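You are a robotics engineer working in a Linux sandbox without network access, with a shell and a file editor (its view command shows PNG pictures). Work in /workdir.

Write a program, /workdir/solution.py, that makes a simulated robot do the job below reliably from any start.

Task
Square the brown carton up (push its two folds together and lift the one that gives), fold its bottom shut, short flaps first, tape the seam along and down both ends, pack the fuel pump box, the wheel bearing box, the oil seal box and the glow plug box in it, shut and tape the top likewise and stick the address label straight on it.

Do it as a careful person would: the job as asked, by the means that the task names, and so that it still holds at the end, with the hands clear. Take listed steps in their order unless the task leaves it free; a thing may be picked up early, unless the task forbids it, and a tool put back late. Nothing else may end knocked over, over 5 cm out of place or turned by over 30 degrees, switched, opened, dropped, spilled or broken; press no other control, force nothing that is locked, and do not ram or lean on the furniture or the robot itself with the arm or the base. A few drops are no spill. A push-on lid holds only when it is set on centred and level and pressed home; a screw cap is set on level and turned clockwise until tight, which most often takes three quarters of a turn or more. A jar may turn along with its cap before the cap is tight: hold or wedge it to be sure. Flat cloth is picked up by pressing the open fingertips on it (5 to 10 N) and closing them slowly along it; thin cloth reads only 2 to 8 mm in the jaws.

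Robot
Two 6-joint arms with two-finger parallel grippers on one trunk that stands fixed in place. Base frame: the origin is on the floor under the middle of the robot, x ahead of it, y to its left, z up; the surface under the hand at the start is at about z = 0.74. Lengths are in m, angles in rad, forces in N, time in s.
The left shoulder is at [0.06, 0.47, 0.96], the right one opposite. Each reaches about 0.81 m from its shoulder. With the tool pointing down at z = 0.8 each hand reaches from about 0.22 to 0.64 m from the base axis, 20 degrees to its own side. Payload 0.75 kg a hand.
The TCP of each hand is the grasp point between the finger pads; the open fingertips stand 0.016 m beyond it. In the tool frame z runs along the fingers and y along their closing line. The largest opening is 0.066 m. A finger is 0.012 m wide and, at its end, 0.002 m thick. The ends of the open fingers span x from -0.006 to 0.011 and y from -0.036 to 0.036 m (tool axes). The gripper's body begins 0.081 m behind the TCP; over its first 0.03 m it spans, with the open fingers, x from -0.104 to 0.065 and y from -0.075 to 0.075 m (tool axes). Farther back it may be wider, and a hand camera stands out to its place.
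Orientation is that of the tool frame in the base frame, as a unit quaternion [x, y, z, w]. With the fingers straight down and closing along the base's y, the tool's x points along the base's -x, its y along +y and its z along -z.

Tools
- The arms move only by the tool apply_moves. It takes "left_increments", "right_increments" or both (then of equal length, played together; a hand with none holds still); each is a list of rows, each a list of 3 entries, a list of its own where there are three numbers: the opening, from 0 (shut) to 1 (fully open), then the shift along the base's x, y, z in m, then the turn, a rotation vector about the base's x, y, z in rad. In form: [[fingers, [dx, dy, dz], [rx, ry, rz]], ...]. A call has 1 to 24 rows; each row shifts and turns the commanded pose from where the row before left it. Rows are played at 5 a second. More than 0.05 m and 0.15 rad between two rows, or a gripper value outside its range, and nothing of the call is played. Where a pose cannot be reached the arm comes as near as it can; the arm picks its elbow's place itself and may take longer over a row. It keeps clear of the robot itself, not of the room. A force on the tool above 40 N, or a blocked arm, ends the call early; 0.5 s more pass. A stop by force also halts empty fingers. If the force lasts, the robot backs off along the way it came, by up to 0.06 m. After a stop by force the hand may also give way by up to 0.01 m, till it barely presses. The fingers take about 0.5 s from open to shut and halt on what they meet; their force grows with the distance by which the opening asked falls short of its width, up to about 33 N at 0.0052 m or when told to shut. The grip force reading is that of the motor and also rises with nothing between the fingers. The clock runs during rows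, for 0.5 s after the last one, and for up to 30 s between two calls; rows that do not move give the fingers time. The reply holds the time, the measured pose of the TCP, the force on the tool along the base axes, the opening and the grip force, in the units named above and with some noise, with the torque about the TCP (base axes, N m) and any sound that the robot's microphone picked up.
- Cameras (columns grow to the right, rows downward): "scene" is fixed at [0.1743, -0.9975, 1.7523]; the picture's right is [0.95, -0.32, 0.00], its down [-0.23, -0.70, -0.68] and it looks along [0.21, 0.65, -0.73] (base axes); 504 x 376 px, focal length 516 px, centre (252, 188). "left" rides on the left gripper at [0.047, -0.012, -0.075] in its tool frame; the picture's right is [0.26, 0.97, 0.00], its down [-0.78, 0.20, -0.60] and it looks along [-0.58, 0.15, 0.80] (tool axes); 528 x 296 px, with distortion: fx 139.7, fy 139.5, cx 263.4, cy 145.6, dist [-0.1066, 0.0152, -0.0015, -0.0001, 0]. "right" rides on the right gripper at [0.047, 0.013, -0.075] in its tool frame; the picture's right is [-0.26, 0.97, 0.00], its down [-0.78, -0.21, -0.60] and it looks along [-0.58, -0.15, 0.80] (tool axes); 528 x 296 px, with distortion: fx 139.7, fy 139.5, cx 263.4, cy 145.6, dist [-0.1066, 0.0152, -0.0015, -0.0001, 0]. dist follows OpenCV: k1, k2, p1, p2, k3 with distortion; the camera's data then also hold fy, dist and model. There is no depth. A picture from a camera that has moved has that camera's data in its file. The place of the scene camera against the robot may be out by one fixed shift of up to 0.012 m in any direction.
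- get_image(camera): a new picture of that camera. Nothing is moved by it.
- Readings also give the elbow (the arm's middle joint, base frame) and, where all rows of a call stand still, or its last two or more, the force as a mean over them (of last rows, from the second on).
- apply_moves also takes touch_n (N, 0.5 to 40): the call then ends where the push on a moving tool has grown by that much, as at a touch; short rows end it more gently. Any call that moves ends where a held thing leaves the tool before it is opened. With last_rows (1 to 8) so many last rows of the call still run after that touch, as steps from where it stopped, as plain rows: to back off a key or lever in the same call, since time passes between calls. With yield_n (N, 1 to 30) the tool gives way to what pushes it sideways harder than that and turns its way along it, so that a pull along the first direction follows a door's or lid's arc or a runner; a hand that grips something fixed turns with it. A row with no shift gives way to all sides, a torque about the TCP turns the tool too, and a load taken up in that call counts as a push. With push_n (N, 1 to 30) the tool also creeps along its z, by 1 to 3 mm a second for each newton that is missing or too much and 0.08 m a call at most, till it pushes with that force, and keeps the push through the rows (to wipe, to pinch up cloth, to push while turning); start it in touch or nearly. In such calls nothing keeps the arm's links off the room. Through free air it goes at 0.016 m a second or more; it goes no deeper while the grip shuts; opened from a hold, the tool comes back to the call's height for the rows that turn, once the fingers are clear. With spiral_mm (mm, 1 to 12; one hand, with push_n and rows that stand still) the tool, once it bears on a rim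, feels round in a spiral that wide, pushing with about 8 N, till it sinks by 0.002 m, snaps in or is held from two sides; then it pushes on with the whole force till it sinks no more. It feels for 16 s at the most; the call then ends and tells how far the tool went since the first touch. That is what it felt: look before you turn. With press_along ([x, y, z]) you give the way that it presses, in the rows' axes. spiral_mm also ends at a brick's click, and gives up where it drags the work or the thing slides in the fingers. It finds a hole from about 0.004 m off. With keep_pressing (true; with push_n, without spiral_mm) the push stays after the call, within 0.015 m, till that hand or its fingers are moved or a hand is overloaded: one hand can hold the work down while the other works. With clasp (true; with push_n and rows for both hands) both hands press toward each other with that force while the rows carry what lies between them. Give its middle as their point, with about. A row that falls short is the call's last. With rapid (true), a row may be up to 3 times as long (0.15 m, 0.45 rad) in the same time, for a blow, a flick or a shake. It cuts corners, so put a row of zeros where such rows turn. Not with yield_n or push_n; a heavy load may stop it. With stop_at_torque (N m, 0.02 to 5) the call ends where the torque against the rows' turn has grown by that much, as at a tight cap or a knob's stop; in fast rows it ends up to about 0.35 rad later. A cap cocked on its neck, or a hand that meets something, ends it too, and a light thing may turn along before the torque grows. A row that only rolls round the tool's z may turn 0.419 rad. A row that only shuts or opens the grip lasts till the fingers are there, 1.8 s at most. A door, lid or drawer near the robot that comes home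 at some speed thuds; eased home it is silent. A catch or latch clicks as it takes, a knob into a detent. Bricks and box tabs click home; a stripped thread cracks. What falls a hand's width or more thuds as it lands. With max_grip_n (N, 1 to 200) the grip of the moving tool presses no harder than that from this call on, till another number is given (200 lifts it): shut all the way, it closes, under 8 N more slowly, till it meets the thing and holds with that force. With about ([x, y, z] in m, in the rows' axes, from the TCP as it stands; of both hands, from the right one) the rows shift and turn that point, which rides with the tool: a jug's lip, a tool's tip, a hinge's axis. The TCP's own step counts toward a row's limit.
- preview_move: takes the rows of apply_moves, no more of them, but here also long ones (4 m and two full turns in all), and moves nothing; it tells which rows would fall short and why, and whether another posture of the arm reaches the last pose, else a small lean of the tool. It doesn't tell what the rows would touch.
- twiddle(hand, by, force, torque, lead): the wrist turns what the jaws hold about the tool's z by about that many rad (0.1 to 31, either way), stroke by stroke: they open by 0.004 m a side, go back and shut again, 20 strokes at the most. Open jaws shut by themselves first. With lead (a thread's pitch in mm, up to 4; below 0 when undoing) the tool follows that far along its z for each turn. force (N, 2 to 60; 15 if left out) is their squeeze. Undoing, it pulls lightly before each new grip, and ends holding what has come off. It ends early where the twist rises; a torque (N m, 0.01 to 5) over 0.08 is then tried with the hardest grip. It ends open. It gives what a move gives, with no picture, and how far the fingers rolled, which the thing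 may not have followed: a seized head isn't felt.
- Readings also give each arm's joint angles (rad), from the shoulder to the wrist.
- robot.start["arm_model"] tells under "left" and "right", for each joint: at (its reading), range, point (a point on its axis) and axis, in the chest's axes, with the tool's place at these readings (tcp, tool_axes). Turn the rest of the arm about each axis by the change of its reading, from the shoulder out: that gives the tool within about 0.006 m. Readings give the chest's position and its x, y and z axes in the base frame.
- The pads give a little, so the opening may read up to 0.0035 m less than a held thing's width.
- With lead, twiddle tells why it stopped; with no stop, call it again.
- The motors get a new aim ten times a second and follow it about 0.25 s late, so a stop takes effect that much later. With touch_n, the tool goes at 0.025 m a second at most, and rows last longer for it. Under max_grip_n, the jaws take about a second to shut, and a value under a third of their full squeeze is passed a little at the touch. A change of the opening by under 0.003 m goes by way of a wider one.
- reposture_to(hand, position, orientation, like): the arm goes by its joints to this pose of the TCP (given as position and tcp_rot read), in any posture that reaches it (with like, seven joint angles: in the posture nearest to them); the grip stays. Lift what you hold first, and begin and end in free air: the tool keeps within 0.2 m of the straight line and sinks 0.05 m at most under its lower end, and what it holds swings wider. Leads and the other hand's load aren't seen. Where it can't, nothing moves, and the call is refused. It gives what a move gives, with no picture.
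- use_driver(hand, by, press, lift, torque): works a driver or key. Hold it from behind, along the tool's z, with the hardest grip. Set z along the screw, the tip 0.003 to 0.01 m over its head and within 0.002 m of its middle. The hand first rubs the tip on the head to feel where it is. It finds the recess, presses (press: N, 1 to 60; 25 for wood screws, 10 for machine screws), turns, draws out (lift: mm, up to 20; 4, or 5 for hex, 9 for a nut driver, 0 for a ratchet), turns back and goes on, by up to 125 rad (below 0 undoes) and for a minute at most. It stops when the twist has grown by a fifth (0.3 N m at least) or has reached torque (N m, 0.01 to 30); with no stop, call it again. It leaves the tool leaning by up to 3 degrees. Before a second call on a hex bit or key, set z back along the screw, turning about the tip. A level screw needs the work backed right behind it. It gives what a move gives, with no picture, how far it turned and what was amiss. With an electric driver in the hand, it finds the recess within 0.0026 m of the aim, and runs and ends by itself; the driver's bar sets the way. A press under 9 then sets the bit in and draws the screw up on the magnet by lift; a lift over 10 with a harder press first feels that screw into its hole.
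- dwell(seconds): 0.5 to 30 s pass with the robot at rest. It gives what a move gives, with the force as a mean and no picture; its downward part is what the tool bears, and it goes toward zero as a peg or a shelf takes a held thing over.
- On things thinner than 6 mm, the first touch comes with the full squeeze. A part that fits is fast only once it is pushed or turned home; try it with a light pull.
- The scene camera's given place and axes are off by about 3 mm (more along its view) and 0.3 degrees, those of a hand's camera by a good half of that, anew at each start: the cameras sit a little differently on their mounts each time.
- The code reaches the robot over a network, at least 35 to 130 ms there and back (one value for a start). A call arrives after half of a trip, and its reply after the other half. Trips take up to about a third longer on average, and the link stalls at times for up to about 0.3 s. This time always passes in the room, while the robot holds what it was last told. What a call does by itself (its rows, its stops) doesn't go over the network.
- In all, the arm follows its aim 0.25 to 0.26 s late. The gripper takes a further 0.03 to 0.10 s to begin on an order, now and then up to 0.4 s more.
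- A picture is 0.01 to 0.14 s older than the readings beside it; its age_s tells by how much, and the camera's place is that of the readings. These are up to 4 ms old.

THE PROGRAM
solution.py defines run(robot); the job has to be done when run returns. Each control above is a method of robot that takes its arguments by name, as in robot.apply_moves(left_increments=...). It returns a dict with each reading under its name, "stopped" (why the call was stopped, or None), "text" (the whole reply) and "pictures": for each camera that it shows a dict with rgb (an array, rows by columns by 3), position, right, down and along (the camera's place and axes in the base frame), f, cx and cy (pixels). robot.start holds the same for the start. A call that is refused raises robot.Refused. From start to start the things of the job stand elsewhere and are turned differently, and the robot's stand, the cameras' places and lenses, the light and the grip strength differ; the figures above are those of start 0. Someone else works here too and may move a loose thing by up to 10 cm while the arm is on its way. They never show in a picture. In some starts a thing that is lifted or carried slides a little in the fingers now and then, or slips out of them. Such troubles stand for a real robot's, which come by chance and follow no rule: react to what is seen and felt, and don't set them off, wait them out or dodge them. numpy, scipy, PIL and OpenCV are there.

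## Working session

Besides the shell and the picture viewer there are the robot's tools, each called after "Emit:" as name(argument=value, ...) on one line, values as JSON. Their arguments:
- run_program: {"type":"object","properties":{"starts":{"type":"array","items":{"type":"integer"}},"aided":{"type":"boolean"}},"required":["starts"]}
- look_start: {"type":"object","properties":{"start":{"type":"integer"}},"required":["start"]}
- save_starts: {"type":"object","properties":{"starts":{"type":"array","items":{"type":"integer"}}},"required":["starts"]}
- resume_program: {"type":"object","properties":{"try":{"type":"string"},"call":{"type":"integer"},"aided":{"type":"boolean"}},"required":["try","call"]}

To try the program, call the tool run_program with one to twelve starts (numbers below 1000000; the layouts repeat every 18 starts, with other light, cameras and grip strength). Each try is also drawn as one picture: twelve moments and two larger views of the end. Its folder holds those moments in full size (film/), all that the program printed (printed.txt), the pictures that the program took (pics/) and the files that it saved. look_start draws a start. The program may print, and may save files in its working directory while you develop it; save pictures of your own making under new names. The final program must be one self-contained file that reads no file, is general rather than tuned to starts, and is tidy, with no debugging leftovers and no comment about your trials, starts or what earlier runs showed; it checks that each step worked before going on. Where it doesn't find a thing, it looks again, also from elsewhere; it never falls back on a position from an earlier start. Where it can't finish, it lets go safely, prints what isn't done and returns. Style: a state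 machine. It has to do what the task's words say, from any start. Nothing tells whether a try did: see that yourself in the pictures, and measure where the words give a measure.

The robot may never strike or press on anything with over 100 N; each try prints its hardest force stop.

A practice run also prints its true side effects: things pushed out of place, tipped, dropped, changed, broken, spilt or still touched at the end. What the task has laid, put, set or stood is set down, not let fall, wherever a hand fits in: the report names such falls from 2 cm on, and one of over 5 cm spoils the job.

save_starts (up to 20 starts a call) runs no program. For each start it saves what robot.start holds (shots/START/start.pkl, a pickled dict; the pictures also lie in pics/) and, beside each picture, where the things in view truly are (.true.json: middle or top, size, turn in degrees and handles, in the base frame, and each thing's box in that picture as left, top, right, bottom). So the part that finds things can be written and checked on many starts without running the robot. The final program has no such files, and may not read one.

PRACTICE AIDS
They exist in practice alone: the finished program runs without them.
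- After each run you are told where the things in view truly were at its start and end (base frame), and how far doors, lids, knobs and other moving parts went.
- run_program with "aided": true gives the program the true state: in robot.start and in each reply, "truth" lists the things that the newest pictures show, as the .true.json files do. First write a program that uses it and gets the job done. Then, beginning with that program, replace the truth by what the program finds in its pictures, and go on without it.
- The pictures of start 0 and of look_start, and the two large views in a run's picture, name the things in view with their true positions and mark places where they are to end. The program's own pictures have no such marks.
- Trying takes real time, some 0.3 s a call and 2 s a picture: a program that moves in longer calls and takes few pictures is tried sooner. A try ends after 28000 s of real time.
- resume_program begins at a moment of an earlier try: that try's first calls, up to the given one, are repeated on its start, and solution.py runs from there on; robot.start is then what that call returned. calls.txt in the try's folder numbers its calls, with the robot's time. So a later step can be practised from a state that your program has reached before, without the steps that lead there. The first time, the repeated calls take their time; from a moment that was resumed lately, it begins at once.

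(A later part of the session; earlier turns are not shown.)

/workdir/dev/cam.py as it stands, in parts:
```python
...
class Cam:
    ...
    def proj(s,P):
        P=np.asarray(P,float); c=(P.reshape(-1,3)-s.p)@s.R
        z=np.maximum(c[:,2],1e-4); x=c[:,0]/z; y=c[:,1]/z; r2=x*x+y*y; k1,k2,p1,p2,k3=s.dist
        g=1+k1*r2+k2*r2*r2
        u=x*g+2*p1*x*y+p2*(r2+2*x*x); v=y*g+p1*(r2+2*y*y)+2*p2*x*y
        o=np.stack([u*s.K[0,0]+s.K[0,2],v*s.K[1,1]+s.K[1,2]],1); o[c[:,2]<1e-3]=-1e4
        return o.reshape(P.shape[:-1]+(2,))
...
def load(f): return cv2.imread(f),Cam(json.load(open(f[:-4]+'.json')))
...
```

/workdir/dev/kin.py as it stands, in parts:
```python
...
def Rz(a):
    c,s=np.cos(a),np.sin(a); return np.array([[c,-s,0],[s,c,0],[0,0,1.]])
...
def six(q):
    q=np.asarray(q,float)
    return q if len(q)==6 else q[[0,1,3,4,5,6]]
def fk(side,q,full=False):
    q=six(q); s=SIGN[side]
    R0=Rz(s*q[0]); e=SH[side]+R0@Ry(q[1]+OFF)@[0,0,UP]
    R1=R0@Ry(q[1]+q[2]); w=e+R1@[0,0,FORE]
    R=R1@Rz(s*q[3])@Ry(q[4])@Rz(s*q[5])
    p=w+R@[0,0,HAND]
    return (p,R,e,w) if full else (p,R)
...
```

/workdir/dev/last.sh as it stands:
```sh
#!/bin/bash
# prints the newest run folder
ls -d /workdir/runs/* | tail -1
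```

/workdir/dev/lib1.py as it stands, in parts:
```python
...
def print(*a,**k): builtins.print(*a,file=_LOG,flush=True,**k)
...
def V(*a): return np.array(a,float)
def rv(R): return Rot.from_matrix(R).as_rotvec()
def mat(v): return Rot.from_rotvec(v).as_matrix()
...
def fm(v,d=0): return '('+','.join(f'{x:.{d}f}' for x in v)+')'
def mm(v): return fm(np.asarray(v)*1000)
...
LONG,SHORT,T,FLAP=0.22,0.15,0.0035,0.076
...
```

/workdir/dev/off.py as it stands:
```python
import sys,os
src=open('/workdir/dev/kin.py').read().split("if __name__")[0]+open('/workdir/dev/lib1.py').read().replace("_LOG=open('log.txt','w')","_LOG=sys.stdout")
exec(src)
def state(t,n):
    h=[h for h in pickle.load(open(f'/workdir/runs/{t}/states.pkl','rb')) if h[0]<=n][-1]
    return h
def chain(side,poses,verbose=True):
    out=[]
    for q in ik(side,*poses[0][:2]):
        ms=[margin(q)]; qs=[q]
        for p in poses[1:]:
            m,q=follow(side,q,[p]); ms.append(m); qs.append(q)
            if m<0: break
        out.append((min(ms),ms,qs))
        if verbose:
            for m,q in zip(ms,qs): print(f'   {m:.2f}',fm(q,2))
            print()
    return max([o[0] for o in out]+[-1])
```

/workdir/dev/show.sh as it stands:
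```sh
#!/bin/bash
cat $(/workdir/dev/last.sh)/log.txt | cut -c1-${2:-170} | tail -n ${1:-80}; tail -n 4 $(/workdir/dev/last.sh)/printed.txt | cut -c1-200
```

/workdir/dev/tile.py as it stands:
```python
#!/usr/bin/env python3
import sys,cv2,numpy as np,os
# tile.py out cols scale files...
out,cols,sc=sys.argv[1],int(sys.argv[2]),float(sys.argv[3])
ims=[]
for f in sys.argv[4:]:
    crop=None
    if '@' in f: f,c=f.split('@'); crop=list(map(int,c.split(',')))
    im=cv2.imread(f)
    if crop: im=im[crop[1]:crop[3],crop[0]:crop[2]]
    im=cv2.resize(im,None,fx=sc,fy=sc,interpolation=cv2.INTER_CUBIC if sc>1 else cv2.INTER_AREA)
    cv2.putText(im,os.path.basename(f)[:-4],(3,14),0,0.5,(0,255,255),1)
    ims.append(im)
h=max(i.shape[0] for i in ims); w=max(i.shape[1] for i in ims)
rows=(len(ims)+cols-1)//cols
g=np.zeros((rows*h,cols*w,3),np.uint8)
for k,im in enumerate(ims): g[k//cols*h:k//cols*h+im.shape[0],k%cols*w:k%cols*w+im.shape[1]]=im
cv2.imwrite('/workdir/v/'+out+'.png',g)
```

Emit:
run_program(starts=[1,4,14], aided=true)

```text
start 1: the program ran to its end; ended at 43 s after 47 calls; force stops 0; side effects: none; picture: runs/050_start1/film.png
truly, at the start (base frame, m): brown carton middle [0.425, -0.127, 0.742], turned -90.0 degrees; fuel pump box middle [0.378, 0.225, 0.76], turned -78.0 degrees; brown carton inside top [0.38, -0.127, 0.818], turned -90.0 degrees; wheel bearing box middle [0.574, 0.017, 0.752], turned 171.0 degrees; oil seal box middle [0.428, 0.103, 0.756], turned -112.0 degrees; glow plug box middle [0.301, 0.192, 0.754], turned -104.0 degrees; address label middle [0.56, 0.133, 0.815], turned -90.0 degrees; brown carton back wall middle [0.425, -0.277, 0.751], turned to 178.0 degrees (shut 90.0, open 0.0); brown carton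 back top flap middle [0.514, -0.277, 0.751], turned to 0.0 degrees (shut 90.0, open 0.0); brown carton back bottom flap middle [0.336, -0.277, 0.751], turned to 0.0 degrees (shut 90.0, open 0.0); brown carton front top flap middle [0.514, -0.127, 0.742], turned to 0.0 degrees (shut 90.0, open 0.0); brown carton left wall middle [0.425, -0.092, 0.748], turned to 2.0 degrees (shut 90.0, open 0.0); brown carton left top flap middle [0.51, -0.092, 0.748], turned to 0.0 degrees (shut 90.0, open 0.0); brown carton front bottom flap middle [0.336, -0.127, 0.742], turned to 0.0 degrees (shut 90.0, open 0.0); brown carton left bottom flap middle [0.34, -0.092, 0.748], turned to 0.0 degrees (shut 90.0, open 0.0); red tape gun middle [0.464, -0.543, 0.769], turned 10.0 degrees
truly, at the end (base frame, m): fuel pump box middle [0.378, 0.225, 0.76], turned -78.0 degrees; brown carton inside top [0.38, -0.127, 0.818], turned -90.0 degrees; wheel bearing box middle [0.574, 0.017, 0.752], turned 171.0 degrees; oil seal box middle [0.428, 0.103, 0.756], turned -112.0 degrees; glow plug box middle [0.301, 0.192, 0.754], turned -104.0 degrees; address label middle [0.56, 0.133, 0.815], turned -90.0 degrees; brown carton front bottom flap middle [0.336, -0.127, 0.742], turned to 0.0 degrees (shut 90.0, open 0.0); brown carton left bottom flap middle [0.34, -0.092, 0.748], turned to 0.0 degrees (shut 90.0, open 0.0); brown carton left wall middle [0.425, -0.092, 0.748], turned to 2.0 degrees (shut 90.0, open 0.0); brown carton back bottom flap middle [0.336, -0.277, 0.751], turned to 0.0 degrees (shut 90.0, open 0.0); brown carton back wall middle [0.425, -0.277, 0.751], turned to 178.0 degrees (shut 90.0, open 0.0); brown carton front top flap middle [0.514, -0.127, 0.742], turned to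 0.0 degrees (shut 90.0, open 0.0); brown carton left top flap middle [0.51, -0.092, 0.748], turned to 0.0 degrees (shut 90.0, open 0.0); brown carton back top flap middle [0.514, -0.277, 0.751], turned to 0.0 degrees (shut 90.0, open 0.0); label feeder middle [0.586, 0.133, 0.777], turned -90.0 degrees; red tape gun middle [0.464, -0.543, 0.769], turned 10.0 degrees
truly, parts that move: brown carton back wall turns from 90 (shut) to 0 (open) degrees: 178 at the start, 178 to 178 on the way, 178 at the end; brown carton back top flap turns from 90 (shut) to 0 (open) degrees: 0 at the start, 0 to 0 on the way, 0 at the end; brown carton back bottom flap turns from 90 (shut) to 0 (open) degrees: 0 at the start, 0 to 0 on the way, 0 at the end; brown carton front top flap turns from 90 (shut) to 0 (open) degrees: 0 at the start, 0 to 0 on the way, 0 at the end; brown carton left wall turns from 90 (shut) to 0 (open) degrees: 2 at the start, 2 to 2 on the way, 2 at the end; brown carton left top flap turns from 90 (shut) to 0 (open) degrees: 0 at the start, 0 to 0 on the way, 0 at the end; brown carton front bottom flap turns from 90 (shut) to 0 (open) degrees: 0 at the start, 0 to 0 on the way, 0 at the end; brown carton left bottom flap turns from 90 (shut) to 0 (open) degrees: 0 at the start, 0 to 0 on the way, 0 at the end

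start 4: the program ran to its end; ended at 49 s after 47 calls; force stops 0; side effects: none; picture: runs/050_start4/film.png
truly, at the start (base frame, m): brown carton middle [0.475, -0.177, 0.742], turned -90.0 degrees; fuel pump box middle [0.499, 0.108, 0.76], turned -65.0 degrees; brown carton inside top [0.43, -0.177, 0.818], turned -90.0 degrees; wheel bearing box middle [0.361, -0.005, 0.752], turned 19.0 degrees; oil seal box middle [0.504, -0.023, 0.756], turned 6.0 degrees; glow plug box middle [0.37, 0.138, 0.754], turned -94.0 degrees; address label middle [0.61, 0.083, 0.815], turned -90.0 degrees; brown carton left bottom flap middle [0.39, -0.142, 0.748], turned to 0.0 degrees (shut 90.0, open 0.0); brown carton front bottom flap middle [0.386, -0.177, 0.742], turned to 0.0 degrees (shut 90.0, open 0.0); brown carton back bottom flap middle [0.386, -0.327, 0.751], turned to 0.0 degrees (shut 90.0, open 0.0); brown carton left wall middle [0.475, -0.142, 0.748], turned to 2.0 degrees (shut 90.0, open 0.0); brown carton back wall middle [0.475, -0.327, 0.751], turned to 178.0 degrees (shut 90.0, open 0.0); brown carton left top flap middle [0.56, -0.142, 0.748], turned to 0.0 degrees (shut 90.0, open 0.0); brown carton front top flap middle [0.564, -0.177, 0.742], turned to 0.0 degrees (shut 90.0, open 0.0); brown carton back top flap middle [0.564, -0.327, 0.751], turned to 0.0 degrees (shut 90.0, open 0.0)
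truly, at the end (base frame, m): fuel pump box middle [0.499, 0.108, 0.76], turned -65.0 degrees; brown carton inside top [0.43, -0.177, 0.818], turned -90.0 degrees; wheel bearing box middle [0.361, -0.005, 0.752], turned 19.0 degrees; oil seal box middle [0.504, -0.023, 0.756], turned 6.0 degrees; glow plug box middle [0.37, 0.138, 0.754], turned -94.0 degrees; address label middle [0.61, 0.083, 0.815], turned -90.0 degrees; brown carton left bottom flap middle [0.39, -0.142, 0.748], turned to 0.0 degrees (shut 90.0, open 0.0); brown carton front bottom flap middle [0.386, -0.177, 0.742], turned to 0.0 degrees (shut 90.0, open 0.0); brown carton left wall middle [0.475, -0.142, 0.748], turned to 2.0 degrees (shut 90.0, open 0.0); brown carton back bottom flap middle [0.386, -0.327, 0.751], turned to 0.0 degrees (shut 90.0, open 0.0); brown carton left top flap middle [0.56, -0.142, 0.748], turned to 0.0 degrees (shut 90.0, open 0.0); brown carton back wall middle [0.475, -0.327, 0.751], turned to 178.0 degrees (shut 90.0, open 0.0); brown carton back top flap middle [0.564, -0.327, 0.751], turned to 0.0 degrees (shut 90.0, open 0.0); label feeder middle [0.636, 0.083, 0.777], turned -90.0 degrees
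truly, parts that move: brown carton left bottom flap turns from 90 (shut) to 0 (open) degrees: 0 at the start, 0 to 0 on the way, 0 at the end; brown carton front bottom flap turns from 90 (shut) to 0 (open) degrees: 0 at the start, 0 to 0 on the way, 0 at the end; brown carton back bottom flap turns from 90 (shut) to 0 (open) degrees: 0 at the start, 0 to 0 on the way, 0 at the end; brown carton left wall turns from 90 (shut) to 0 (open) degrees: 2 at the start, 2 to 2 on the way, 2 at the end; brown carton back wall turns from 90 (shut) to 0 (open) degrees: 178 at the start, 178 to 178 on the way, 178 at the end; brown carton left top flap turns from 90 (shut) to 0 (open) degrees: 0 at the start, 0 to 0 on the way, 0 at the end; brown carton front top flap turns from 90 (shut) to 0 (open) degrees: 0 at the start, 0 to 0 on the way, 0 at the end; brown carton back top flap turns from 90 (shut) to 0 (open) degrees: 0 at the start, 0 to 0 on the way, 0 at the end

start 14: the program ran to its end; ended at 46 s after 47 calls; force stops 0; side effects: none; picture: runs/050_start14/film.png
truly, at the start (base frame, m): brown carton middle [0.349, -0.112, 0.742], turned -74.0 degrees; fuel pump box middle [0.413, 0.239, 0.76], turned -115.0 degrees; brown carton inside top [0.306, -0.124, 0.818], turned -74.0 degrees; wheel bearing box middle [0.344, 0.093, 0.752], turned -66.0 degrees; oil seal box middle [0.446, 0.082, 0.756], turned 154.0 degrees; glow plug box middle [0.298, 0.206, 0.754], turned 70.0 degrees; address label middle [0.553, 0.129, 0.815], turned -65.0 degrees; brown carton left wall middle [0.339, -0.078, 0.748], turned to 2.0 degrees (shut 90.0, open 0.0); brown carton left bottom flap middle [0.258, -0.101, 0.748], turned to 0.0 degrees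 (shut 90.0, open 0.0); brown carton front bottom flap middle [0.263, -0.136, 0.742], turned to 0.0 degrees (shut 90.0, open 0.0); brown carton left top flap middle [0.421, -0.055, 0.748], turned to 0.0 degrees (shut 90.0, open 0.0); brown carton front top flap middle [0.435, -0.088, 0.742], turned to 0.0 degrees (shut 90.0, open 0.0); brown carton back wall middle [0.389, -0.256, 0.751], turned to 178.0 degrees (shut 90.0, open 0.0); brown carton back bottom flap middle [0.304, -0.28, 0.751], turned to 0.0 degrees (shut 90.0, open 0.0); brown carton back top flap middle [0.475, -0.232, 0.751], turned to 0.0 degrees (shut 90.0, open 0.0); label feeder middle [0.576, 0.139, 0.777], turned -65.0 degrees
truly, at the end (base frame, m): brown carton middle [0.349, -0.112, 0.742], turned -74.0 degrees; fuel pump box middle [0.413, 0.239, 0.76], turned -115.0 degrees; brown carton inside top [0.306, -0.124, 0.818], turned -74.0 degrees; wheel bearing box middle [0.344, 0.093, 0.752], turned -66.0 degrees; oil seal box middle [0.446, 0.082, 0.756], turned 154.0 degrees; glow plug box middle [0.298, 0.206, 0.754], turned 70.0 degrees; address label middle [0.553, 0.129, 0.815], turned -65.0 degrees; brown carton left wall middle [0.339, -0.078, 0.748], turned to 2.0 degrees (shut 90.0, open 0.0); brown carton back wall middle [0.389, -0.256, 0.751], turned to 178.0 degrees (shut 90.0, open 0.0); brown carton front top flap middle [0.435, -0.088, 0.742], turned to 0.0 degrees (shut 90.0, open 0.0); brown carton left top flap middle [0.421, -0.055, 0.748], turned to 0.0 degrees (shut 90.0, open 0.0); brown carton back top flap middle [0.475, -0.232, 0.751], turned to 0.0 degrees (shut 90.0, open 0.0); brown carton front bottom flap middle [0.263, -0.136, 0.742], turned to 0.0 degrees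 (shut 90.0, open 0.0); brown carton left bottom flap middle [0.258, -0.101, 0.748], turned to 0.0 degrees (shut 90.0, open 0.0); brown carton back bottom flap middle [0.304, -0.28, 0.751], turned to 0.0 degrees (shut 90.0, open 0.0); red tape gun middle [0.448, -0.486, 0.769], turned 6.0 degrees
truly, parts that move: brown carton left wall turns from 90 (shut) to 0 (open) degrees: 2 at the start, 2 to 2 on the way, 2 at the end; brown carton left bottom flap turns from 90 (shut) to 0 (open) degrees: 0 at the start, 0 to 0 on the way, 0 at the end; brown carton front bottom flap turns from 90 (shut) to 0 (open) degrees: 0 at the start, 0 to 0 on the way, 0 at the end; brown carton left top flap turns from 90 (shut) to 0 (open) degrees: 0 at the start, 0 to 0 on the way, 0 at the end; brown carton front top flap turns from 90 (shut) to 0 (open) degrees: 0 at the start, 0 to 0 on the way, 0 at the end; brown carton back wall turns from 90 (shut) to 0 (open) degrees: 178 at the start, 178 to 178 on the way, 178 at the end; brown carton back bottom flap turns from 90 (shut) to 0 (open) degrees: 0 at the start, 0 to 0 on the way, 0 at the end; brown carton back top flap turns from 90 (shut) to 0 (open) degrees: 0 at the start, 0 to 0 on the way, 0 at the end
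```

```bash
cd /workdir/dev; ls -d ../runs/* | tail -3; ./show.sh 8; ls $(./last.sh)
```

```text
../runs/050_start1
../runs/050_start14
../runs/050_start4
 #32 r J (357,-99,936) e(-3,1,-14) q(0.93,0.26,1.68,-0.09,0.90,0.28) margin 0.37
 #34 r J (356,-100,907) e(-4,0,-13) q(0.83,0.17,2.09,0.87,0.21,-1.02) margin 0.16
 #36 r J (355,-103,941) e(-5,-3,-19) q(0.83,0.09,2.06,0.56,0.30,-0.70) margin 0.29
 #38 r J (330,-121,939) e(-0,-1,-11) q(0.82,0.07,2.44,-0.38,-0.58,0.24) margin 0.37
 #40 r J (328,-126,934) e(-2,-6,-16) q(0.83,0.00,2.32,-1.06,-0.20,2.48) margin 0.16
 #42 r J (329,-125,936) e(-1,-5,-14) q(0.83,0.00,2.32,-1.08,-0.19,-0.62) margin 0.16
 #44 r J (376,-161,942) e(-4,-1,-8) q(0.78,0.34,1.50,-0.00,1.31,-0.79) margin 0.36
 #46 r J (380,-163,937) e(0,-3,-13) q(0.95,0.19,1.83,-0.54,0.91,1.23) margin 0.36
calls.txt
film
film.png
log.txt
p0001.pkl
p0004.pkl
p0006.pkl
p0008.pkl
p0010.pkl
p0012.pkl
p0014.pkl
p0016.pkl
p0018.pkl
p0020.pkl
p0022.pkl
p0024.pkl
p0027.pkl
p0029.pkl
p0031.pkl
p0033.pkl
p0035.pkl
p0037.pkl
p0039.pkl
p0041.pkl
p0043.pkl
p0045.pkl
p0047.pkl
pics
printed.txt
solution.py
states.pkl
```

```bash
cd /workdir/dev; cat > pnp.py <<'E'
exec(open('/workdir/dev/off.py').read())
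from cam import Cam
import itertools
SG=np.array(list(itertools.product((-1,1),repeat=3)),float)
def corners(t,cy):
    if 'size' in t and 'centre' in t and ('box' in t['name'] or t['name']=='address label'):
        return np.array(t['centre'])+(SG*np.array(t['size'])/2)@Rz(rad(t['yaw'])).T
    w=t['name'].split()
    if len(w)>3 and w[1]=='carton' and cy is not None:
        L=0.22 if w[2] in('front','back') else 0.15; H=0.076 if w[3]!='wall' else (0.101 if L>0.2 else 0.094)
        return np.array(t['centre'])+(SG*V(L,H,0.0035)/2)@Rz(rad(cy)).T
def solve(pic,things,cy):
    c=Cam(pic); items=[(corners(t,cy),t['box']) for t in things if 'box' in t and corners(t,cy) is not None]
    if len(items)<3: return None
    p0,R0=c.p.copy(),c.R.copy(); H,W=pic['rgb'].shape[:2]
    def res(x):
        c.p=p0+x[:3]; c.R=mat(x[3:])@R0; r=[]
        for P,bx in items:
            uv=c.proj(P); e=np.r_[uv.min(0),uv.max(0)]-np.array(bx)+0.5*0
            ok=(np.array(bx)>1)&(np.array(bx)<[W-2,H-2,W-2,H-2]); r+=list(e*ok)
        return np.array(r)
    s=least_squares(res,np.zeros(6),loss='soft_l1',f_scale=0.7,x_scale=[.01]*3+[.05]*3)
    return s.x,np.median(np.abs(s.fun)),len(items)
if __name__=='__main__':
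  for run in sys.argv[1:]:
    print(run); cy=None
    for f in sorted(glob.glob(f'/workdir/runs/{run}/p*.pkl')):
        h,pic,th,rd=pickle.load(open(f,'rb'))
        for t in th:
            if t['name']=='brown carton inside': cy=t['yaw']
        o=solve(pic,th,cy)
        if o is None: continue
        x,e,n=o
        if h=='scene': print('scene',mm(x[:3]),fm(deg(x[3:]),2),round(e,2)); continue
        p=np.array(rd[h+'_position']); R=Rot.from_quat(rd[h+'_tcp_rot']).as_matrix(); cp=np.array(pic['position'])
        tp=cp+x[:3]+mat(x[3:])@(p-cp)-p; w=p-R[:,2]*0.2; wp=cp+x[:3]+mat(x[3:])@(w-cp)-w
        print(h[0],'q',fm(six(rd[h+'_joint angles']),1),'tcp',mm(tp),'wrist',mm(wp),'rot',fm(deg(x[3:]),1),'tool',fm(deg(R.T@x[3:]),1),f'{e:.2f} {n}')
E
python3 pnp.py 050_start1 050_start4 050_start14
```

```text
050_start1
050_start4
050_start14
```

```bash
cd /workdir/dev; python3 -c "
import pickle
h,pic,th,rd=pickle.load(open('../runs/050_start1/p0004.pkl','rb')); print(h,pic.keys()); print(str(th)[:1500])"
```

```text
left dict_keys(['position', 'right', 'down', 'along', 'f', 'cx', 'cy', 'fy', 'dist', 'model', 'age_s', 'rgb'])
[{'name': 'brown carton', 'centre': [0.425, -0.127, 0.742], 'size': [0.22, 0.101, 0.004], 'yaw': -90.0, 'tilt': 0, 'foot_top_z': [0.74, 0.743]}, {'name': 'fuel pump box', 'centre': [0.378, 0.225, 0.76], 'size': [0.085, 0.052, 0.04], 'yaw': -78.0, 'tilt': 0, 'foot_top_z': [0.74, 0.78]}, {'name': 'brown carton inside', 'top': [0.38, -0.127, 0.818], 'size': [0.208, 0.138], 'yaw': -90.0}, {'name': 'wheel bearing box', 'centre': [0.574, 0.017, 0.752], 'size': [0.056, 0.056, 0.024], 'yaw': 171.0, 'tilt': 0, 'foot_top_z': [0.74, 0.764]}, {'name': 'oil seal box', 'centre': [0.428, 0.103, 0.756], 'size': [0.052, 0.052, 0.032], 'yaw': -112.0, 'tilt': 0, 'foot_top_z':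 [0.74, 0.772]}, {'name': 'glow plug box', 'centre': [0.301, 0.192, 0.754], 'size': [0.095, 0.028, 0.028], 'yaw': -104.0, 'tilt': 0, 'foot_top_z': [0.74, 0.768]}, {'name': 'address label', 'centre': [0.56, 0.133, 0.815], 'size': [0.076, 0.114, 0.0], 'yaw': -90.0, 'tilt': 0, 'foot_top_z': [0.814, 0.816]}, {'name': 'brown carton back bottom flap', 'centre': [0.336, -0.277, 0.751], 'handles': [[0.306, -0.313, 0.751]], 'moves': 'turns', 'axis': [0.0, -1.0, 0.0], 'pivot': [0.374, -0.277, 0.751], 'now': 0.0, 'shut_open': [90.0, 0.0]}, {'name': 'brown carton back wall', 'centre': [0.425, -0.277, 0.751], 'moves': 'turns', 'axis': [-1.0, 0.0, 0.0], 'pivot': [0.425, -0.387, 0.749], 'now': 178.0, 'shut_open': [90.0, 0.0]}, {'name': 'red tape gun', 'centre': [0.464, -0.543, 0.769], 'size': [0.307, 0.125, 0.058], 'yaw': 10.0, 'tilt': 0,
```

```bash
cd /workdir/dev; cat > vis0.py <<'E'
import numpy as np, cv2
from scipy.spatial.transform import Rotation as Rot
class Shot:
    def __init__(s,d):
        s.p=np.array(d['position'],float); s.R=np.column_stack([d['right'],d['down'],d['along']]).astype(float)
        s.K=np.array([[d['f'],0,d['cx']],[0,d.get('fy',d['f']),d['cy']],[0,0,1.]]); s.dist=np.array(d.get('dist',[0]*5),float)
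        s.rgb=np.asarray(d['rgb']); s.h,s.w=s.rgb.shape[:2]
        s.log=np.log(cv2.GaussianBlur(s.rgb.astype(np.float32),(0,0),0.7)+20)
    def proj(s,P):
        c=(np.asarray(P,float)-s.p)@s.R; z=np.maximum(c[...,2],1e-4); x=c[...,0]/z; y=c[...,1]/z; r2=np.minimum(x*x+y*y,30); k1,k2,p1,p2,_=s.dist
        g=1+k1*r2+k2*r2*r2
        return np.stack([(x*g+2*p1*x*y+p2*(r2+2*x*x))*s.K[0,0]+s.K[0,2]-0.5*0,(y*g+p1*(r2+2*y*y)+2*p2*x*y)*s.K[1,1]+s.K[1,2]],-1)
    def at(s,im,uv):
        uv=np.asarray(uv,np.float32); f=uv.reshape(-1,uv.shape[-2],2)
        o=cv2.remap(im,f[...,0],f[...,1],cv2.INTER_LINEAR,borderMode=cv2.BORDER_REPLICATE)
        return o.reshape(uv.shape[:-1]+im.shape[2:])
def hidden(eye,P,quads,gap=0.004):
    """quads: (n,3,3): corner, side a, side b"""
    o,a,b=quads[:,0],quads[:,1],quads[:,2]; n=np.cross(a,b); d=P-eye
    den=d@n.T; t=((o-eye)*n).sum(1)/np.where(np.abs(den)<1e-12,1e-12,den)
    H=eye+t[...,None]*d[:,None]-o; nn=(n*n).sum(1)
    u=(np.cross(H,b)*n).sum(2)/nn; v=(np.cross(a,H)*n).sum(2)/nn
    return ((t>0)&(t<1-gap/np.linalg.norm(d,axis=1)[:,None])&(u>0)&(u<1)&(v>0)&(v<1)).any(1)
def cuboid(c,size,R):
    A=R*np.asarray(size); o=c-A.sum(1)/2; Q=[];E=[]
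    for i in range(3):
        a,b,h=A[:,i],A[:,(i+1)%3],A[:,(i+2)%3]
        Q+=[(o,a,b),(o+h,a,b)]; E+=[(p,p+a) for p in (o,o+b,o+h,o+b+h)]
    return Q,E
def samples(sh,E,Q,step=4):
    P=[];D=[]
    for a,b in E:
        n=int(np.clip(np.linalg.norm(sh.proj(a)-sh.proj(b))/step,2,40)); t=(np.arange(n)+0.5)/n
        P+=list(a+np.outer(t,b-a)); D+=[(b-a)/np.linalg.norm(b-a)]*n
    P,D=np.array(P),np.array(D); uv=sh.proj(P)
    ok=~hidden(sh.p,P,np.array(Q))&(uv>4).all(1)&(uv<[sh.w-5,sh.h-5]).all(1)&((P-sh.p)@sh.R[:,2]>0.02)
    return P[ok],D[ok]
def normals(sh,P,D):
    uv=sh.proj(P); t=sh.proj(P+D*0.002)-uv; t/=np.linalg.norm(t,axis=-1,keepdims=True)+1e-9
    return uv,np.stack([-t[...,1],t[...,0]],-1)
def profile(sh,uv,n,reach):
    k=np.arange(-reach-1,reach+1.01,0.5); t=n[:,::-1]*[1,-1]
    p=sum(sh.at(sh.log,uv[:,None]+n[:,None]*k[:,None]+t[:,None]*j) for j in (-1.5,0,1.5))/3
    return k[2:-2],np.linalg.norm(p[:,4:]-p[:,:-4],axis=2)
E
cat > pnp.py <<'E'
exec(open('/workdir/dev/off.py').read())
from vis0 import *
def model(things):
    Q=[];E=[]; d={t['name']:t for t in things}
    for n,t in d.items():
        if n.endswith('box'): q,e=cuboid(np.array(t['centre']),t['size'],Rz(rad(t['yaw']))); Q+=q;E+=e
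        if n=='address label': q,e=cuboid(np.array(t['centre']),[0.076,0.114,0.0005],Rz(rad(t['yaw']))); Q+=q;E+=e[:2]+e[4:5]+e[6:7]
    t=d['brown carton']; R=Rz(rad(t['yaw'])); c=np.array(t['centre'])+R@V(0.075,0,0.003)
    q,e=cuboid(c,[0.374,0.253,0.0005],R); Q+=q;E+=e[:2]+e[4:5]+e[6:7]
    return Q,E
def solve(pic,Q,E):
    sh=Shot(pic); p0,R0=sh.p.copy(),sh.R.copy(); P,D=samples(sh,E,Q)
    dark=cv2.dilate((sh.rgb.max(2)<45).astype(np.uint8),np.ones((5,5))).astype(np.float32)
    def setx(x): sh.p=p0+x[:3]; sh.R=mat(x[3:])@R0
    gx,gy=cv2.Sobel(sh.log,-1,1,0)/4,cv2.Sobel(sh.log,-1,0,1)/4
    M=np.stack([cv2.GaussianBlur(cv2.dilate(np.tanh(np.linalg.norm(gx*np.cos(a)+gy*np.sin(a),axis=2)/0.4)*(1-dark),np.ones((3,3))),(0,0),1.0) for a in np.arange(8)*np.pi/8])
    uv,n=normals(sh,P,D); k=np.round(np.arctan2(n[:,1],n[:,0])/np.pi*8).astype(int)%8
    rng=np.random.default_rng(0); mu=np.zeros(6); sg=np.r_[[0.005]*3,[0.05]*3]
    def score(xs):
        Rs=Rot.from_rotvec(xs[:,3:]).as_matrix(); Pw=np.einsum('nji,nmj->nmi',Rs,P[None]-p0-xs[:,None,:3])+p0
        u=np.round(sh.proj(Pw)).astype(int); return M[k,np.clip(u[...,1],0,sh.h-1),np.clip(u[...,0],0,sh.w-1)].mean(1)
    xs=rng.normal(size=(6000,6))*sg
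    for it in range(6):
        sc=score(xs); top=xs[np.argsort(-sc)[:30]]; xs=np.vstack([top,np.repeat(top,40,0)+rng.normal(size=(1200,6))*sg*0.3*0.7**it])
    x=top[0]
    for it in range(8):
        setx(x); P,D=samples(sh,E,Q,3); uv,n=normals(sh,P,D); kk,g=profile(sh,uv,n,3 if it<4 else 2)
        j=(g*np.exp(-(kk/4)**2)).argmax(1); w=np.clip(g.max(1)/0.3,0,1)*(1-sh.at(dark,uv)); tgt=uv+n*kk[j][:,None]
        def res(x): setx(x); return np.r_[((sh.proj(P)-tgt)*n).sum(1)*w,x[:3]/0.01]
        s=least_squares(res,x,loss='cauchy',f_scale=0.6,x_scale=sg); x=s.x
    setx(x); im=cv2.resize(sh.rgb[...,::-1],None,fx=2,fy=2)
    for u in sh.proj(P): cv2.circle(im,tuple(np.round(u*2+0.5).astype(int)),1,(0,255,0),-1)
    return x,np.median(np.abs(s.fun[:-3][w>0.5])),(w>0.5).sum(),im
if __name__=='__main__':
  out=[]
  for run in sys.argv[1:]:
    print(run); F=[pickle.load(open(f,'rb')) for f in sorted(glob.glob(f'/workdir/runs/{run}/p0*.pkl'))]
    Q,E=model([t for f in F for t in f[2]])
    for i,(h,pic,th,rd) in enumerate(F):
        x,e,n,im=solve(pic,Q,E); cv2.imwrite(f'/tmp/{run}_{i:02d}.png',im)
        if h=='scene': print('scene',mm(x[:3]),fm(deg(x[3:]),2),round(e,2)); continue
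        p=np.array(rd[h+'_position']); R=Rot.from_quat(rd[h+'_tcp_rot']).as_matrix(); cp=np.array(pic['position'])
        tp=cp+x[:3]+mat(x[3:])@(p-cp)-p; w=p-R[:,2]*0.2; wp=cp+x[:3]+mat(x[3:])@(w-cp)-w
        print(i,h[0],fm(six(rd[h+'_joint angles']),1),'tcp',mm(tp),'wr',mm(wp),'rot',fm(deg(x[3:]),1),'tool',fm(deg(R.T@x[3:]),1),f'{e:.2f} {n}')
        out.append((run,h,rd,pic['position'],x,e,n))
  pickle.dump(out,open('/tmp/pnp.pkl','wb'))
E
time python3 pnp.py 050_start1 050_start4; python3 tile.py a 3 0.5 /tmp/050_start1_{01,02,05,07,08,09,12,16,19}.png
```

```text
050_start1
scene (-4,-2,7) (0.76,-0.38,-0.25) 0.49
1 l (0.9,0.3,1.5,0.0,1.4,0.9) tcp (-0,-5,-6) wr (-15,-11,-6) rot (1.8,-4.1,-2.6) tool (-1.9,-4.1,2.6) 0.50 264
2 l (0.8,0.4,1.6,0.0,1.2,0.8) tcp (3,-5,-1) wr (-6,-10,-1) rot (1.6,-2.5,-2.7) tool (-1.6,-2.5,2.7) 0.47 282
3 l (0.8,0.3,1.4,0.0,1.5,0.8) tcp (-2,-5,-6) wr (-17,-11,-7) rot (1.9,-4.2,-2.4) tool (-2.0,-4.3,2.1) 0.50 258
4 l (1.0,0.3,1.6,-0.1,0.9,0.4) tcp (-0,-10,-3) wr (-10,-15,-5) rot (2.3,-3.8,-3.6) tool (-2.8,-1.5,4.7) 0.50 264
5 l (0.9,0.2,2.0,0.8,0.2,-0.9) tcp (-3,-10,0) wr (-2,-13,3) rot (2.6,-2.2,-3.5) tool (0.0,1.2,4.8) 0.48 226
6 l (0.9,0.1,2.0,0.5,0.3,-0.6) tcp (-3,-11,-0) wr (-3,-13,2) rot (2.5,-2.8,-3.3) tool (-0.4,0.8,4.9) 0.49 217
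7 l (0.8,0.0,2.4,-0.5,-0.4,0.4) tcp (-16,-16,0) wr (-3,-12,5) rot (2.2,-1.0,-5.6) tool (4.1,1.4,4.3) 0.49 218
8 l (0.7,0.0,2.4,-1.1,-0.5,-0.8) tcp (-19,-12,-9) wr (-11,-11,-7) rot (1.8,-2.8,-4.5) tool (0.8,-2.4,5.1) 0.36 141
9 l (0.7,0.0,2.3,-1.1,-0.5,2.3) tcp (-14,-12,-5) wr (-6,-12,-0) rot (2.2,-2.1,-4.4) tool (-1.4,2.5,4.6) 0.36 297
10 l (1.2,0.1,2.4,-1.8,0.7,2.4) tcp (-7,-19,2) wr (-3,-9,1) rot (2.6,-1.4,-5.3) tool (3.1,-0.4,5.2) 0.50 233
11 l (1.1,-0.0,2.1,-0.5,0.8,1.1) tcp (-3,-13,1) wr (-12,-11,-4) rot (1.7,-3.6,-4.0) tool (-0.6,-2.9,4.8) 0.50 309
12 r (1.0,0.6,1.0,0.0,1.6,1.0) tcp (2,5,-3) wr (-3,3,-3) rot (0.5,-1.3,2.6) tool (-0.5,-1.4,-2.6) 0.49 345
13 r (1.0,0.6,1.2,0.0,1.3,1.0) tcp (4,5,-3) wr (3,3,-3) rot (0.5,-0.5,2.7) tool (-0.5,-0.6,-2.7) 0.51 411
14 r (1.0,0.6,0.9,0.0,1.6,1.0) tcp (2,5,-3) wr (-3,3,-3) rot (0.5,-1.3,2.5) tool (-0.4,-1.4,-2.5) 0.49 332
15 r (0.9,0.3,1.7,-0.1,0.9,0.3) tcp (-2,8,-0) wr (-6,6,-1) rot (-0.1,-1.4,1.8) tool (0.4,-1.1,-2.0) 0.49 195
16 r (0.8,0.2,2.1,0.9,0.2,-1.0) tcp (-8,5,0) wr (-14,6,-2) rot (-0.4,-2.8,0.5) tool (1.6,-1.0,-2.2) 0.51 193
17 r (0.8,0.1,2.1,0.6,0.3,-0.7) tcp (-7,7,4) wr (-11,9,3) rot (-1.0,-2.5,0.9) tool (1.3,-0.3,-2.5) 0.54 198
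18 r (0.8,0.1,2.4,-0.4,-0.6,0.2) tcp (-20,15,5) wr (-27,19,3) rot (-1.4,-3.4,-0.9) tool (2.2,-0.5,-3.0) 0.47 159
19 r (0.8,0.0,2.3,-1.1,-0.2,2.5) tcp (2,4,1) wr (3,2,0) rot (-0.3,-1.3,1.8) tool (-0.3,0.7,-2.1) 0.49 208
20 r (0.8,0.0,2.3,-1.1,-0.2,-0.6) tcp (-4,6,7) wr (2,7,11) rot (-2.2,-0.9,3.1) tool (-1.5,-1.3,-3.4) 0.48 163
21 r (0.8,0.3,1.5,-0.0,1.3,-0.8) tcp (-1,8,-6) wr (-2,5,-6) rot (0.7,-0.4,2.8) tool (0.5,-0.6,-2.8) 0.48 173
22 r (0.9,0.2,1.8,-0.5,0.9,1.2) tcp (4,4,1) wr (4,2,1) rot (-0.4,0.1,2.2) tool (-0.7,0.0,-2.2) 0.46 190
050_start4
scene (22,-17,-9) (0.45,1.21,-0.04) 0.5
1 l (0.9,0.3,1.5,0.0,1.4,0.9) tcp (2,-0,4) wr (15,4,3) rot (-1.2,3.8,0.5) tool (1.2,3.8,-0.4) 0.47 202
2 l (0.8,0.4,1.6,0.0,1.2,0.8) tcp (2,1,5) wr (16,7,4) rot (-1.5,3.9,1.2) tool (1.5,3.9,-1.1) 0.41 230
3 l (0.8,0.3,1.4,0.0,1.5,0.8) tcp (2,1,3) wr (16,7,2) rot (-1.8,3.9,0.3) tool (1.8,3.9,-0.1) 0.48 206
4 l (1.0,0.3,1.6,-0.1,1.0,0.4) tcp (5,1,3) wr (18,1,6) rot (-0.3,4.2,1.6) tool (2.3,3.1,-2.4) 0.49 276
5 l (0.9,0.2,2.0,0.8,0.2,-0.9) tcp (7,-1,6) wr (10,1,7) rot (-1.3,2.7,1.8) tool (1.0,0.2,-3.3) 0.49 240
6 l (0.9,0.1,2.0,0.5,0.3,-0.6) tcp (7,-1,8) wr (13,0,9) rot (-1.1,3.5,1.7) tool (1.5,0.8,-3.6) 0.49 231
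7 l (0.8,0.0,2.4,-0.5,-0.4,0.3) tcp (20,9,7) wr (8,0,9) rot (0.4,0.8,5.0) tool (-4.3,0.8,-2.7) 0.46 196
8 l (0.7,0.0,2.4,-1.1,-0.5,-0.8) tcp (16,6,1) wr (7,3,-0) rot (-0.6,0.5,3.5) tool (-0.4,2.7,-2.3) 0.42 233
9 l (0.7,0.0,2.3,-1.1,-0.5,2.3) tcp (24,8,6) wr (14,3,7) rot (-0.0,1.2,4.1) tool (-0.4,-3.0,-3.0) 0.45 247
10 l (1.2,0.1,2.4,-1.8,0.7,2.4) tcp (9,11,8) wr (6,-3,11) rot (0.5,0.9,4.5) tool (-4.0,1.0,-2.1) 0.47 165
11 l (1.1,-0.0,2.1,-0.5,0.8,1.1) tcp (5,5,4) wr (15,-0,9) rot (0.5,3.4,2.4) tool (-0.5,3.4,-2.4) 0.51 212
12 r (1.0,0.6,1.0,-0.0,1.6,1.0) tcp (-0,-0,3) wr (-3,2,2) rot (-0.7,-0.8,-0.4) tool (0.7,-0.8,0.4) 0.46 222
13 r (1.0,0.6,1.2,-0.0,1.3,1.0) tcp (-0,-1,3) wr (-2,1,3) rot (-0.5,-0.6,-0.2) tool (0.5,-0.6,0.2) 0.05 282
14 r (1.0,0.6,0.9,-0.0,1.6,1.0) tcp (-0,-0,3) wr (-3,2,3) rot (-0.7,-0.7,-0.4) tool (0.7,-0.7,0.5) 0.46 259
15 r (0.9,0.3,1.7,-0.1,0.9,0.3) tcp (-6,1,2) wr (-10,3,1) rot (-0.4,-1.0,-1.2) tool (1.2,-0.5,0.9) 0.50 249
16 r (0.8,0.2,2.1,0.9,0.2,-1.0) tcp (0,-5,1) wr (4,-6,1) rot (0.2,0.7,1.1) tool (-1.3,0.2,-0.2) 0.51 229
17 r (0.8,0.1,2.1,0.6,0.3,-0.7) tcp (0,-6,-0) wr (3,-7,-0) rot (0.4,0.5,0.8) tool (-1.0,-0.1,-0.2) 0.51 229
18 r (0.8,0.1,2.4,-0.4,-0.6,0.2) tcp (2,-8,-2) wr (8,-11,-1) rot (0.3,1.3,1.7) tool (-2.1,0.4,0.5) 0.50 188
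19 r (0.8,0.0,2.3,-1.1,-0.2,2.5) tcp (-3,-4,-2) wr (0,-7,-3) rot (0.6,0.0,1.2) tool (-0.5,1.2,-0.5) 0.49 242
20 r (0.8,0.0,2.3,-1.1,-0.2,-0.6) tcp (-0,1,10) wr (3,4,15) rot (-2.0,0.5,0.8) tool (-2.0,-0.3,-0.9) 0.48 182
21 r (0.8,0.3,1.5,-0.0,1.3,-0.8) tcp (-1,-4,-1) wr (-6,-5,-1) rot (0.3,-1.5,-0.2) tool (1.5,-0.3,0.2) 0.48 209
22 r (0.9,0.2,1.8,-0.5,0.9,1.2) tcp (-1,-2,6) wr (-0,-2,7) rot (0.2,0.3,-0.1) tool (-0.1,0.3,0.2) 0.50 254
real	0m23.672s
user	0m21.470s
sys	0m2.206s
```

View /workdir/v/a.png

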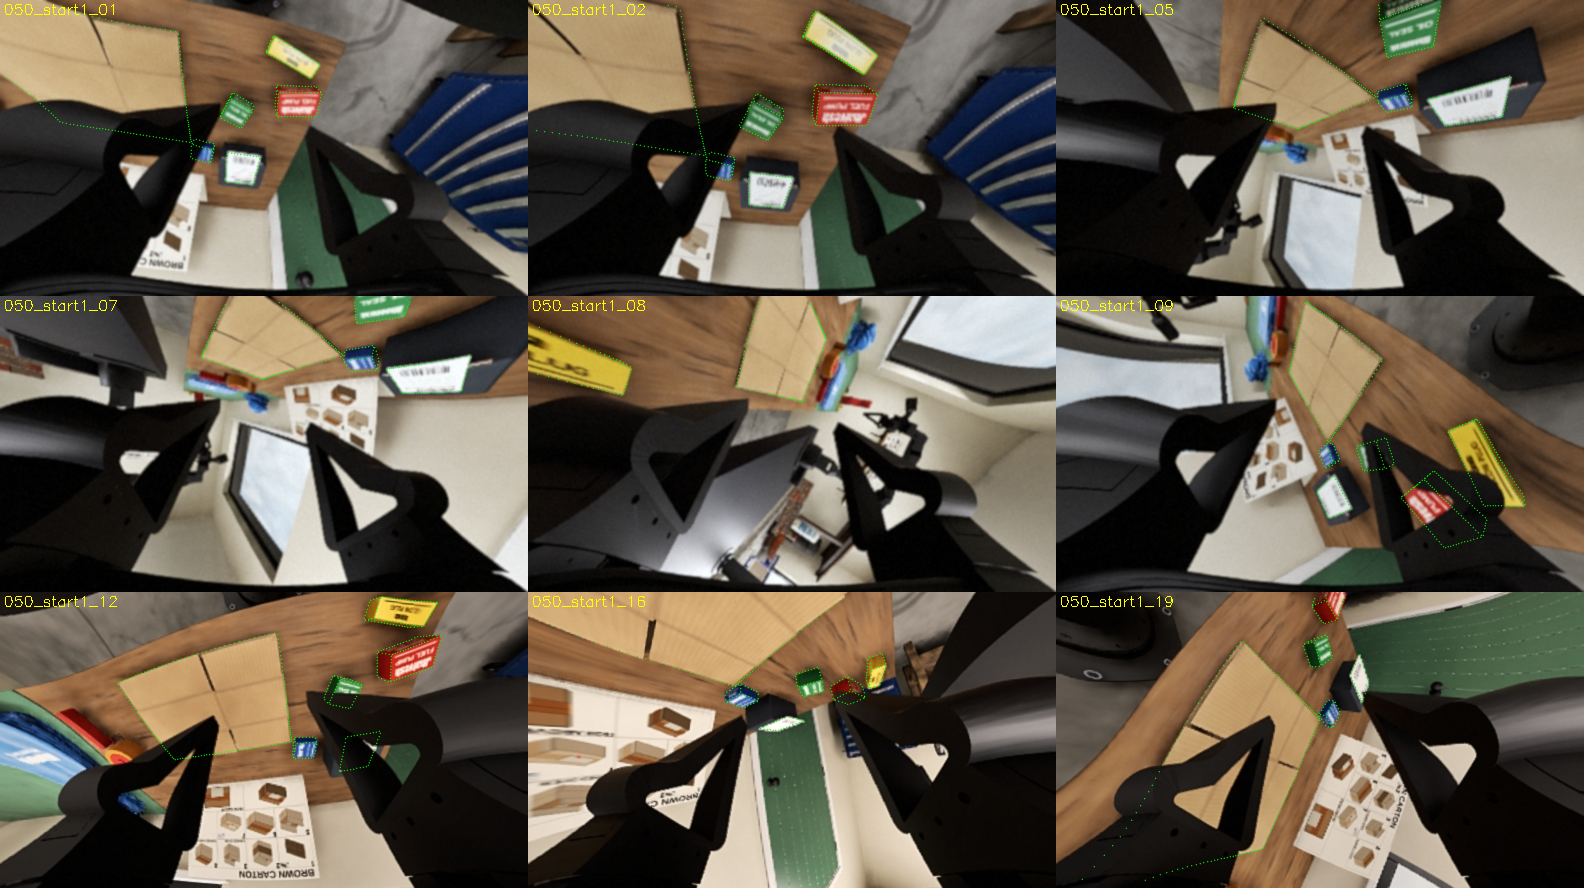

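```bash
cd /workdir/dev; python3 pnp.py 050_start1 050_start4 050_start14 > /tmp/o.txt; cat > /tmp/f.py <<'E'
exec(open('/workdir/dev/off.py').read())
D=pickle.load(open('/tmp/pnp.pkl','rb'))
def grav(h,q):
    e=1e-4; out=np.zeros(6)
    def U(q):
        p,R,el,w=fk(h,q,True); return 9.8*(1.0*el[2]+0.8*w[2]+0.7*(w+R[:,2]*0.08)[2])
    return np.array([-(U(q+np.eye(6)[i]*e)-U(q))/e for i in range(6)])
for run in ('050_start1','050_start4','050_start14'):
  for h in ('left','right'):
    S=[d for d in D if d[0]==run and d[1]==h]
    for mode in (0,1,2):
      def res(x):
        r=[]
        for _,_,rd,cp,e,_,n in S:
            q=six(rd[h+'_joint angles']); p=np.array(rd[h+'_position']); R=Rot.from_quat(rd[h+'_tcp_rot']).as_matrix(); cp=np.array(cp)
            tp=cp+e[:3]+mat(e[3:])@(p-cp)-p
            g=grav(h,q); dq=x[:6]+(x[6:9]@np.eye(6)[[1,2,4]]*g*0.01 if mode>=1 else 0)
            p0,R0=fk(h,q); p1,R1=fk(h,q+dq)
            r+=list((p1-p0+(x[9:12] if mode==2 else 0)-tp)*1000)+list(deg(rv(R1@R0.T)-e[3:])*3)
        return np.r_[r,x*0.1]
      s=least_squares(res,np.zeros(12),loss='soft_l1',f_scale=2); r=s.fun[:-12].reshape(-1,6)
      print(run,h,mode,fm(deg(s.x[:6]),1),fm(s.x[6:9],2),mm(s.x[9:]),'rms mm',fm(np.sqrt((r[:,:3]**2).mean(0)),1),'deg',fm(np.sqrt((r[:,3:]**2).mean(0))/3,2))
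    if run=='050_start1': print(np.round(r/[1,1,1,3,3,3],1))
E
python3 /tmp/f.py
```

```text
050_start1 left 0 (1.8,1.0,-0.8,-3.9,-0.7,-0.1) (0.00,0.00,0.00) (0,0,0) rms mm (3.3,0.9,2.7) deg (0.69,0.69,0.46)
050_start1 left 1 (1.8,1.5,-1.2,-3.8,-0.6,-0.1) (-0.11,0.16,-1.48) (0,0,0) rms mm (3.0,0.7,2.7) deg (0.74,0.76,0.48)
050_start1 left 2 (0.7,1.0,-0.9,-3.8,-0.9,-1.1) (-0.09,0.37,-0.61) (-5,-8,1) rms mm (2.7,0.9,2.6) deg (0.38,0.85,0.43)
[[ 3.1 -0.8  2.8  0.3  1.  -0. ]
 [-1.7 -0.5 -2.1  0.5 -0.4 -0.6]
 [ 4.6 -0.3  3.4  0.4  1.2 -0.1]
 [ 0.2  1.4  1.5 -0.5  0.3  0.4]
 [-3.3  0.8 -3.7 -0.2 -1.1  0. ]
 [-2.8  1.3 -3.3 -0.1 -0.7  0. ]
 [ 1.2  0.8 -1.8 -0.6 -1.6  1. ]
 [ 3.  -0.7  4.6 -0.1  0.7 -0.2]
 [-1.9 -0.7 -0.1 -0.4  0.  -0.3]
 [-3.2 -1.  -0.7 -0.4 -0.3  0.5]
 [ 1.8 -0.   0.6  0.1  0.6 -0.1]]
050_start1 right 0 (0.5,0.5,-0.6,-0.5,-0.8,-1.8) (0.00,0.00,0.00) (0,0,0) rms mm (7.1,3.3,2.8) deg (0.69,0.61,1.03)
050_start1 right 1 (0.6,-0.2,-1.9,-0.6,-1.0,-1.8) (0.13,0.66,3.02) (0,0,0) rms mm (6.9,3.3,2.2) deg (0.68,0.66,1.04)
050_start1 right 2 (-0.7,-1.6,-1.0,-0.4,-1.0,-2.9) (0.24,0.66,3.40) (-6,10,-2) rms mm (6.6,3.3,2.2) deg (0.58,0.74,0.78)
[[-1.   2.  -0.1 -0.2  0.6 -0.4]
 [-3.4  1.7 -0.1 -0.2 -0.2 -0.5]
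 [-0.8  1.7  0.2 -0.2  0.6 -0.4]
 [ 1.6 -2.4 -0.  -0.3  0.1  0.4]
 [ 7.8 -0.9  1.4 -0.5  0.1  0.8]
 [ 5.2 -2.8 -2.3  0.2 -0.   0.5]
 [17.5 -8.7 -1.4  0.4  0.3  1.7]
 [-5.6  2.7  1.9 -0.2 -1.3 -0.2]
 [-0.2  0.2 -3.8  1.7 -1.6 -1.4]
 [ 0.3 -2.   5.1 -0.3 -0.6 -0.5]
 [-5.8  2.1  0.1 -0.4 -0.7  0.2]]
050_start4 left 0 (-1.6,0.3,-1.4,3.5,2.0,-1.5) (0.00,0.00,0.00) (0,0,0) rms mm (3.2,1.1,2.9) deg (0.37,1.02,0.51)
050_start4 left 1 (-1.6,-0.9,0.3,3.4,2.1,-1.4) (0.33,-0.82,1.02) (0,0,0) rms mm (2.9,0.9,2.7) deg (0.40,1.05,0.55)
050_start4 left 2 (-1.1,1.3,-1.0,3.6,1.5,-1.1) (0.11,-0.30,0.52) (3,4,10) rms mm (2.8,1.3,2.8) deg (0.26,0.44,0.44)
050_start4 right 0 (0.1,-0.5,0.5,-0.5,-0.1,0.5) (0.00,0.00,0.00) (0,0,0) rms mm (2.4,3.0,3.4) deg (0.72,0.65,0.75)
050_start4 right 1 (0.1,-0.6,1.5,-0.5,-0.2,0.5) (0.01,-0.42,1.26) (0,0,0) rms mm (2.7,2.7,3.4) deg (0.74,0.58,0.79)
050_start4 right 2 (1.2,-0.6,1.4,-0.6,-0.2,1.4) (0.02,-0.37,1.81) (7,-6,1) rms mm (2.7,2.6,3.3) deg (0.75,0.50,0.52)
050_start14 left 0 (-0.1,-0.8,0.6,1.8,-1.4,0.4) (0.00,0.00,0.00) (0,0,0) rms mm (2.6,1.3,1.9) deg (0.58,0.47,0.51)
050_start14 left 1 (-0.1,-1.2,-0.0,1.8,-1.5,0.4) (0.11,0.33,0.39) (0,0,0) rms mm (2.6,1.1,1.3) deg (0.66,0.47,0.52)
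050_start14 left 2 (-1.1,2.4,-2.1,1.8,-1.9,-0.4) (-0.20,0.55,-0.26) (-12,2,10) rms mm (1.6,0.9,1.2) deg (0.20,0.42,0.31)
050_start14 right 0 (0.7,0.3,-0.3,-1.4,-0.3,1.7) (0.00,0.00,0.00) (0,0,0) rms mm (6.3,1.7,2.5) deg (0.63,0.84,0.46)
050_start14 right 1 (0.8,-0.3,-0.0,-1.5,-0.3,1.8) (0.12,-0.09,1.06) (0,0,0) rms mm (6.0,1.8,2.3) deg (0.63,0.88,0.49)
050_start14 right 2 (0.1,-2.6,1.7,-1.4,-0.7,1.2) (0.30,0.00,1.94) (1,11,-1) rms mm (5.7,2.2,2.4) deg (0.63,0.79,0.38)
```

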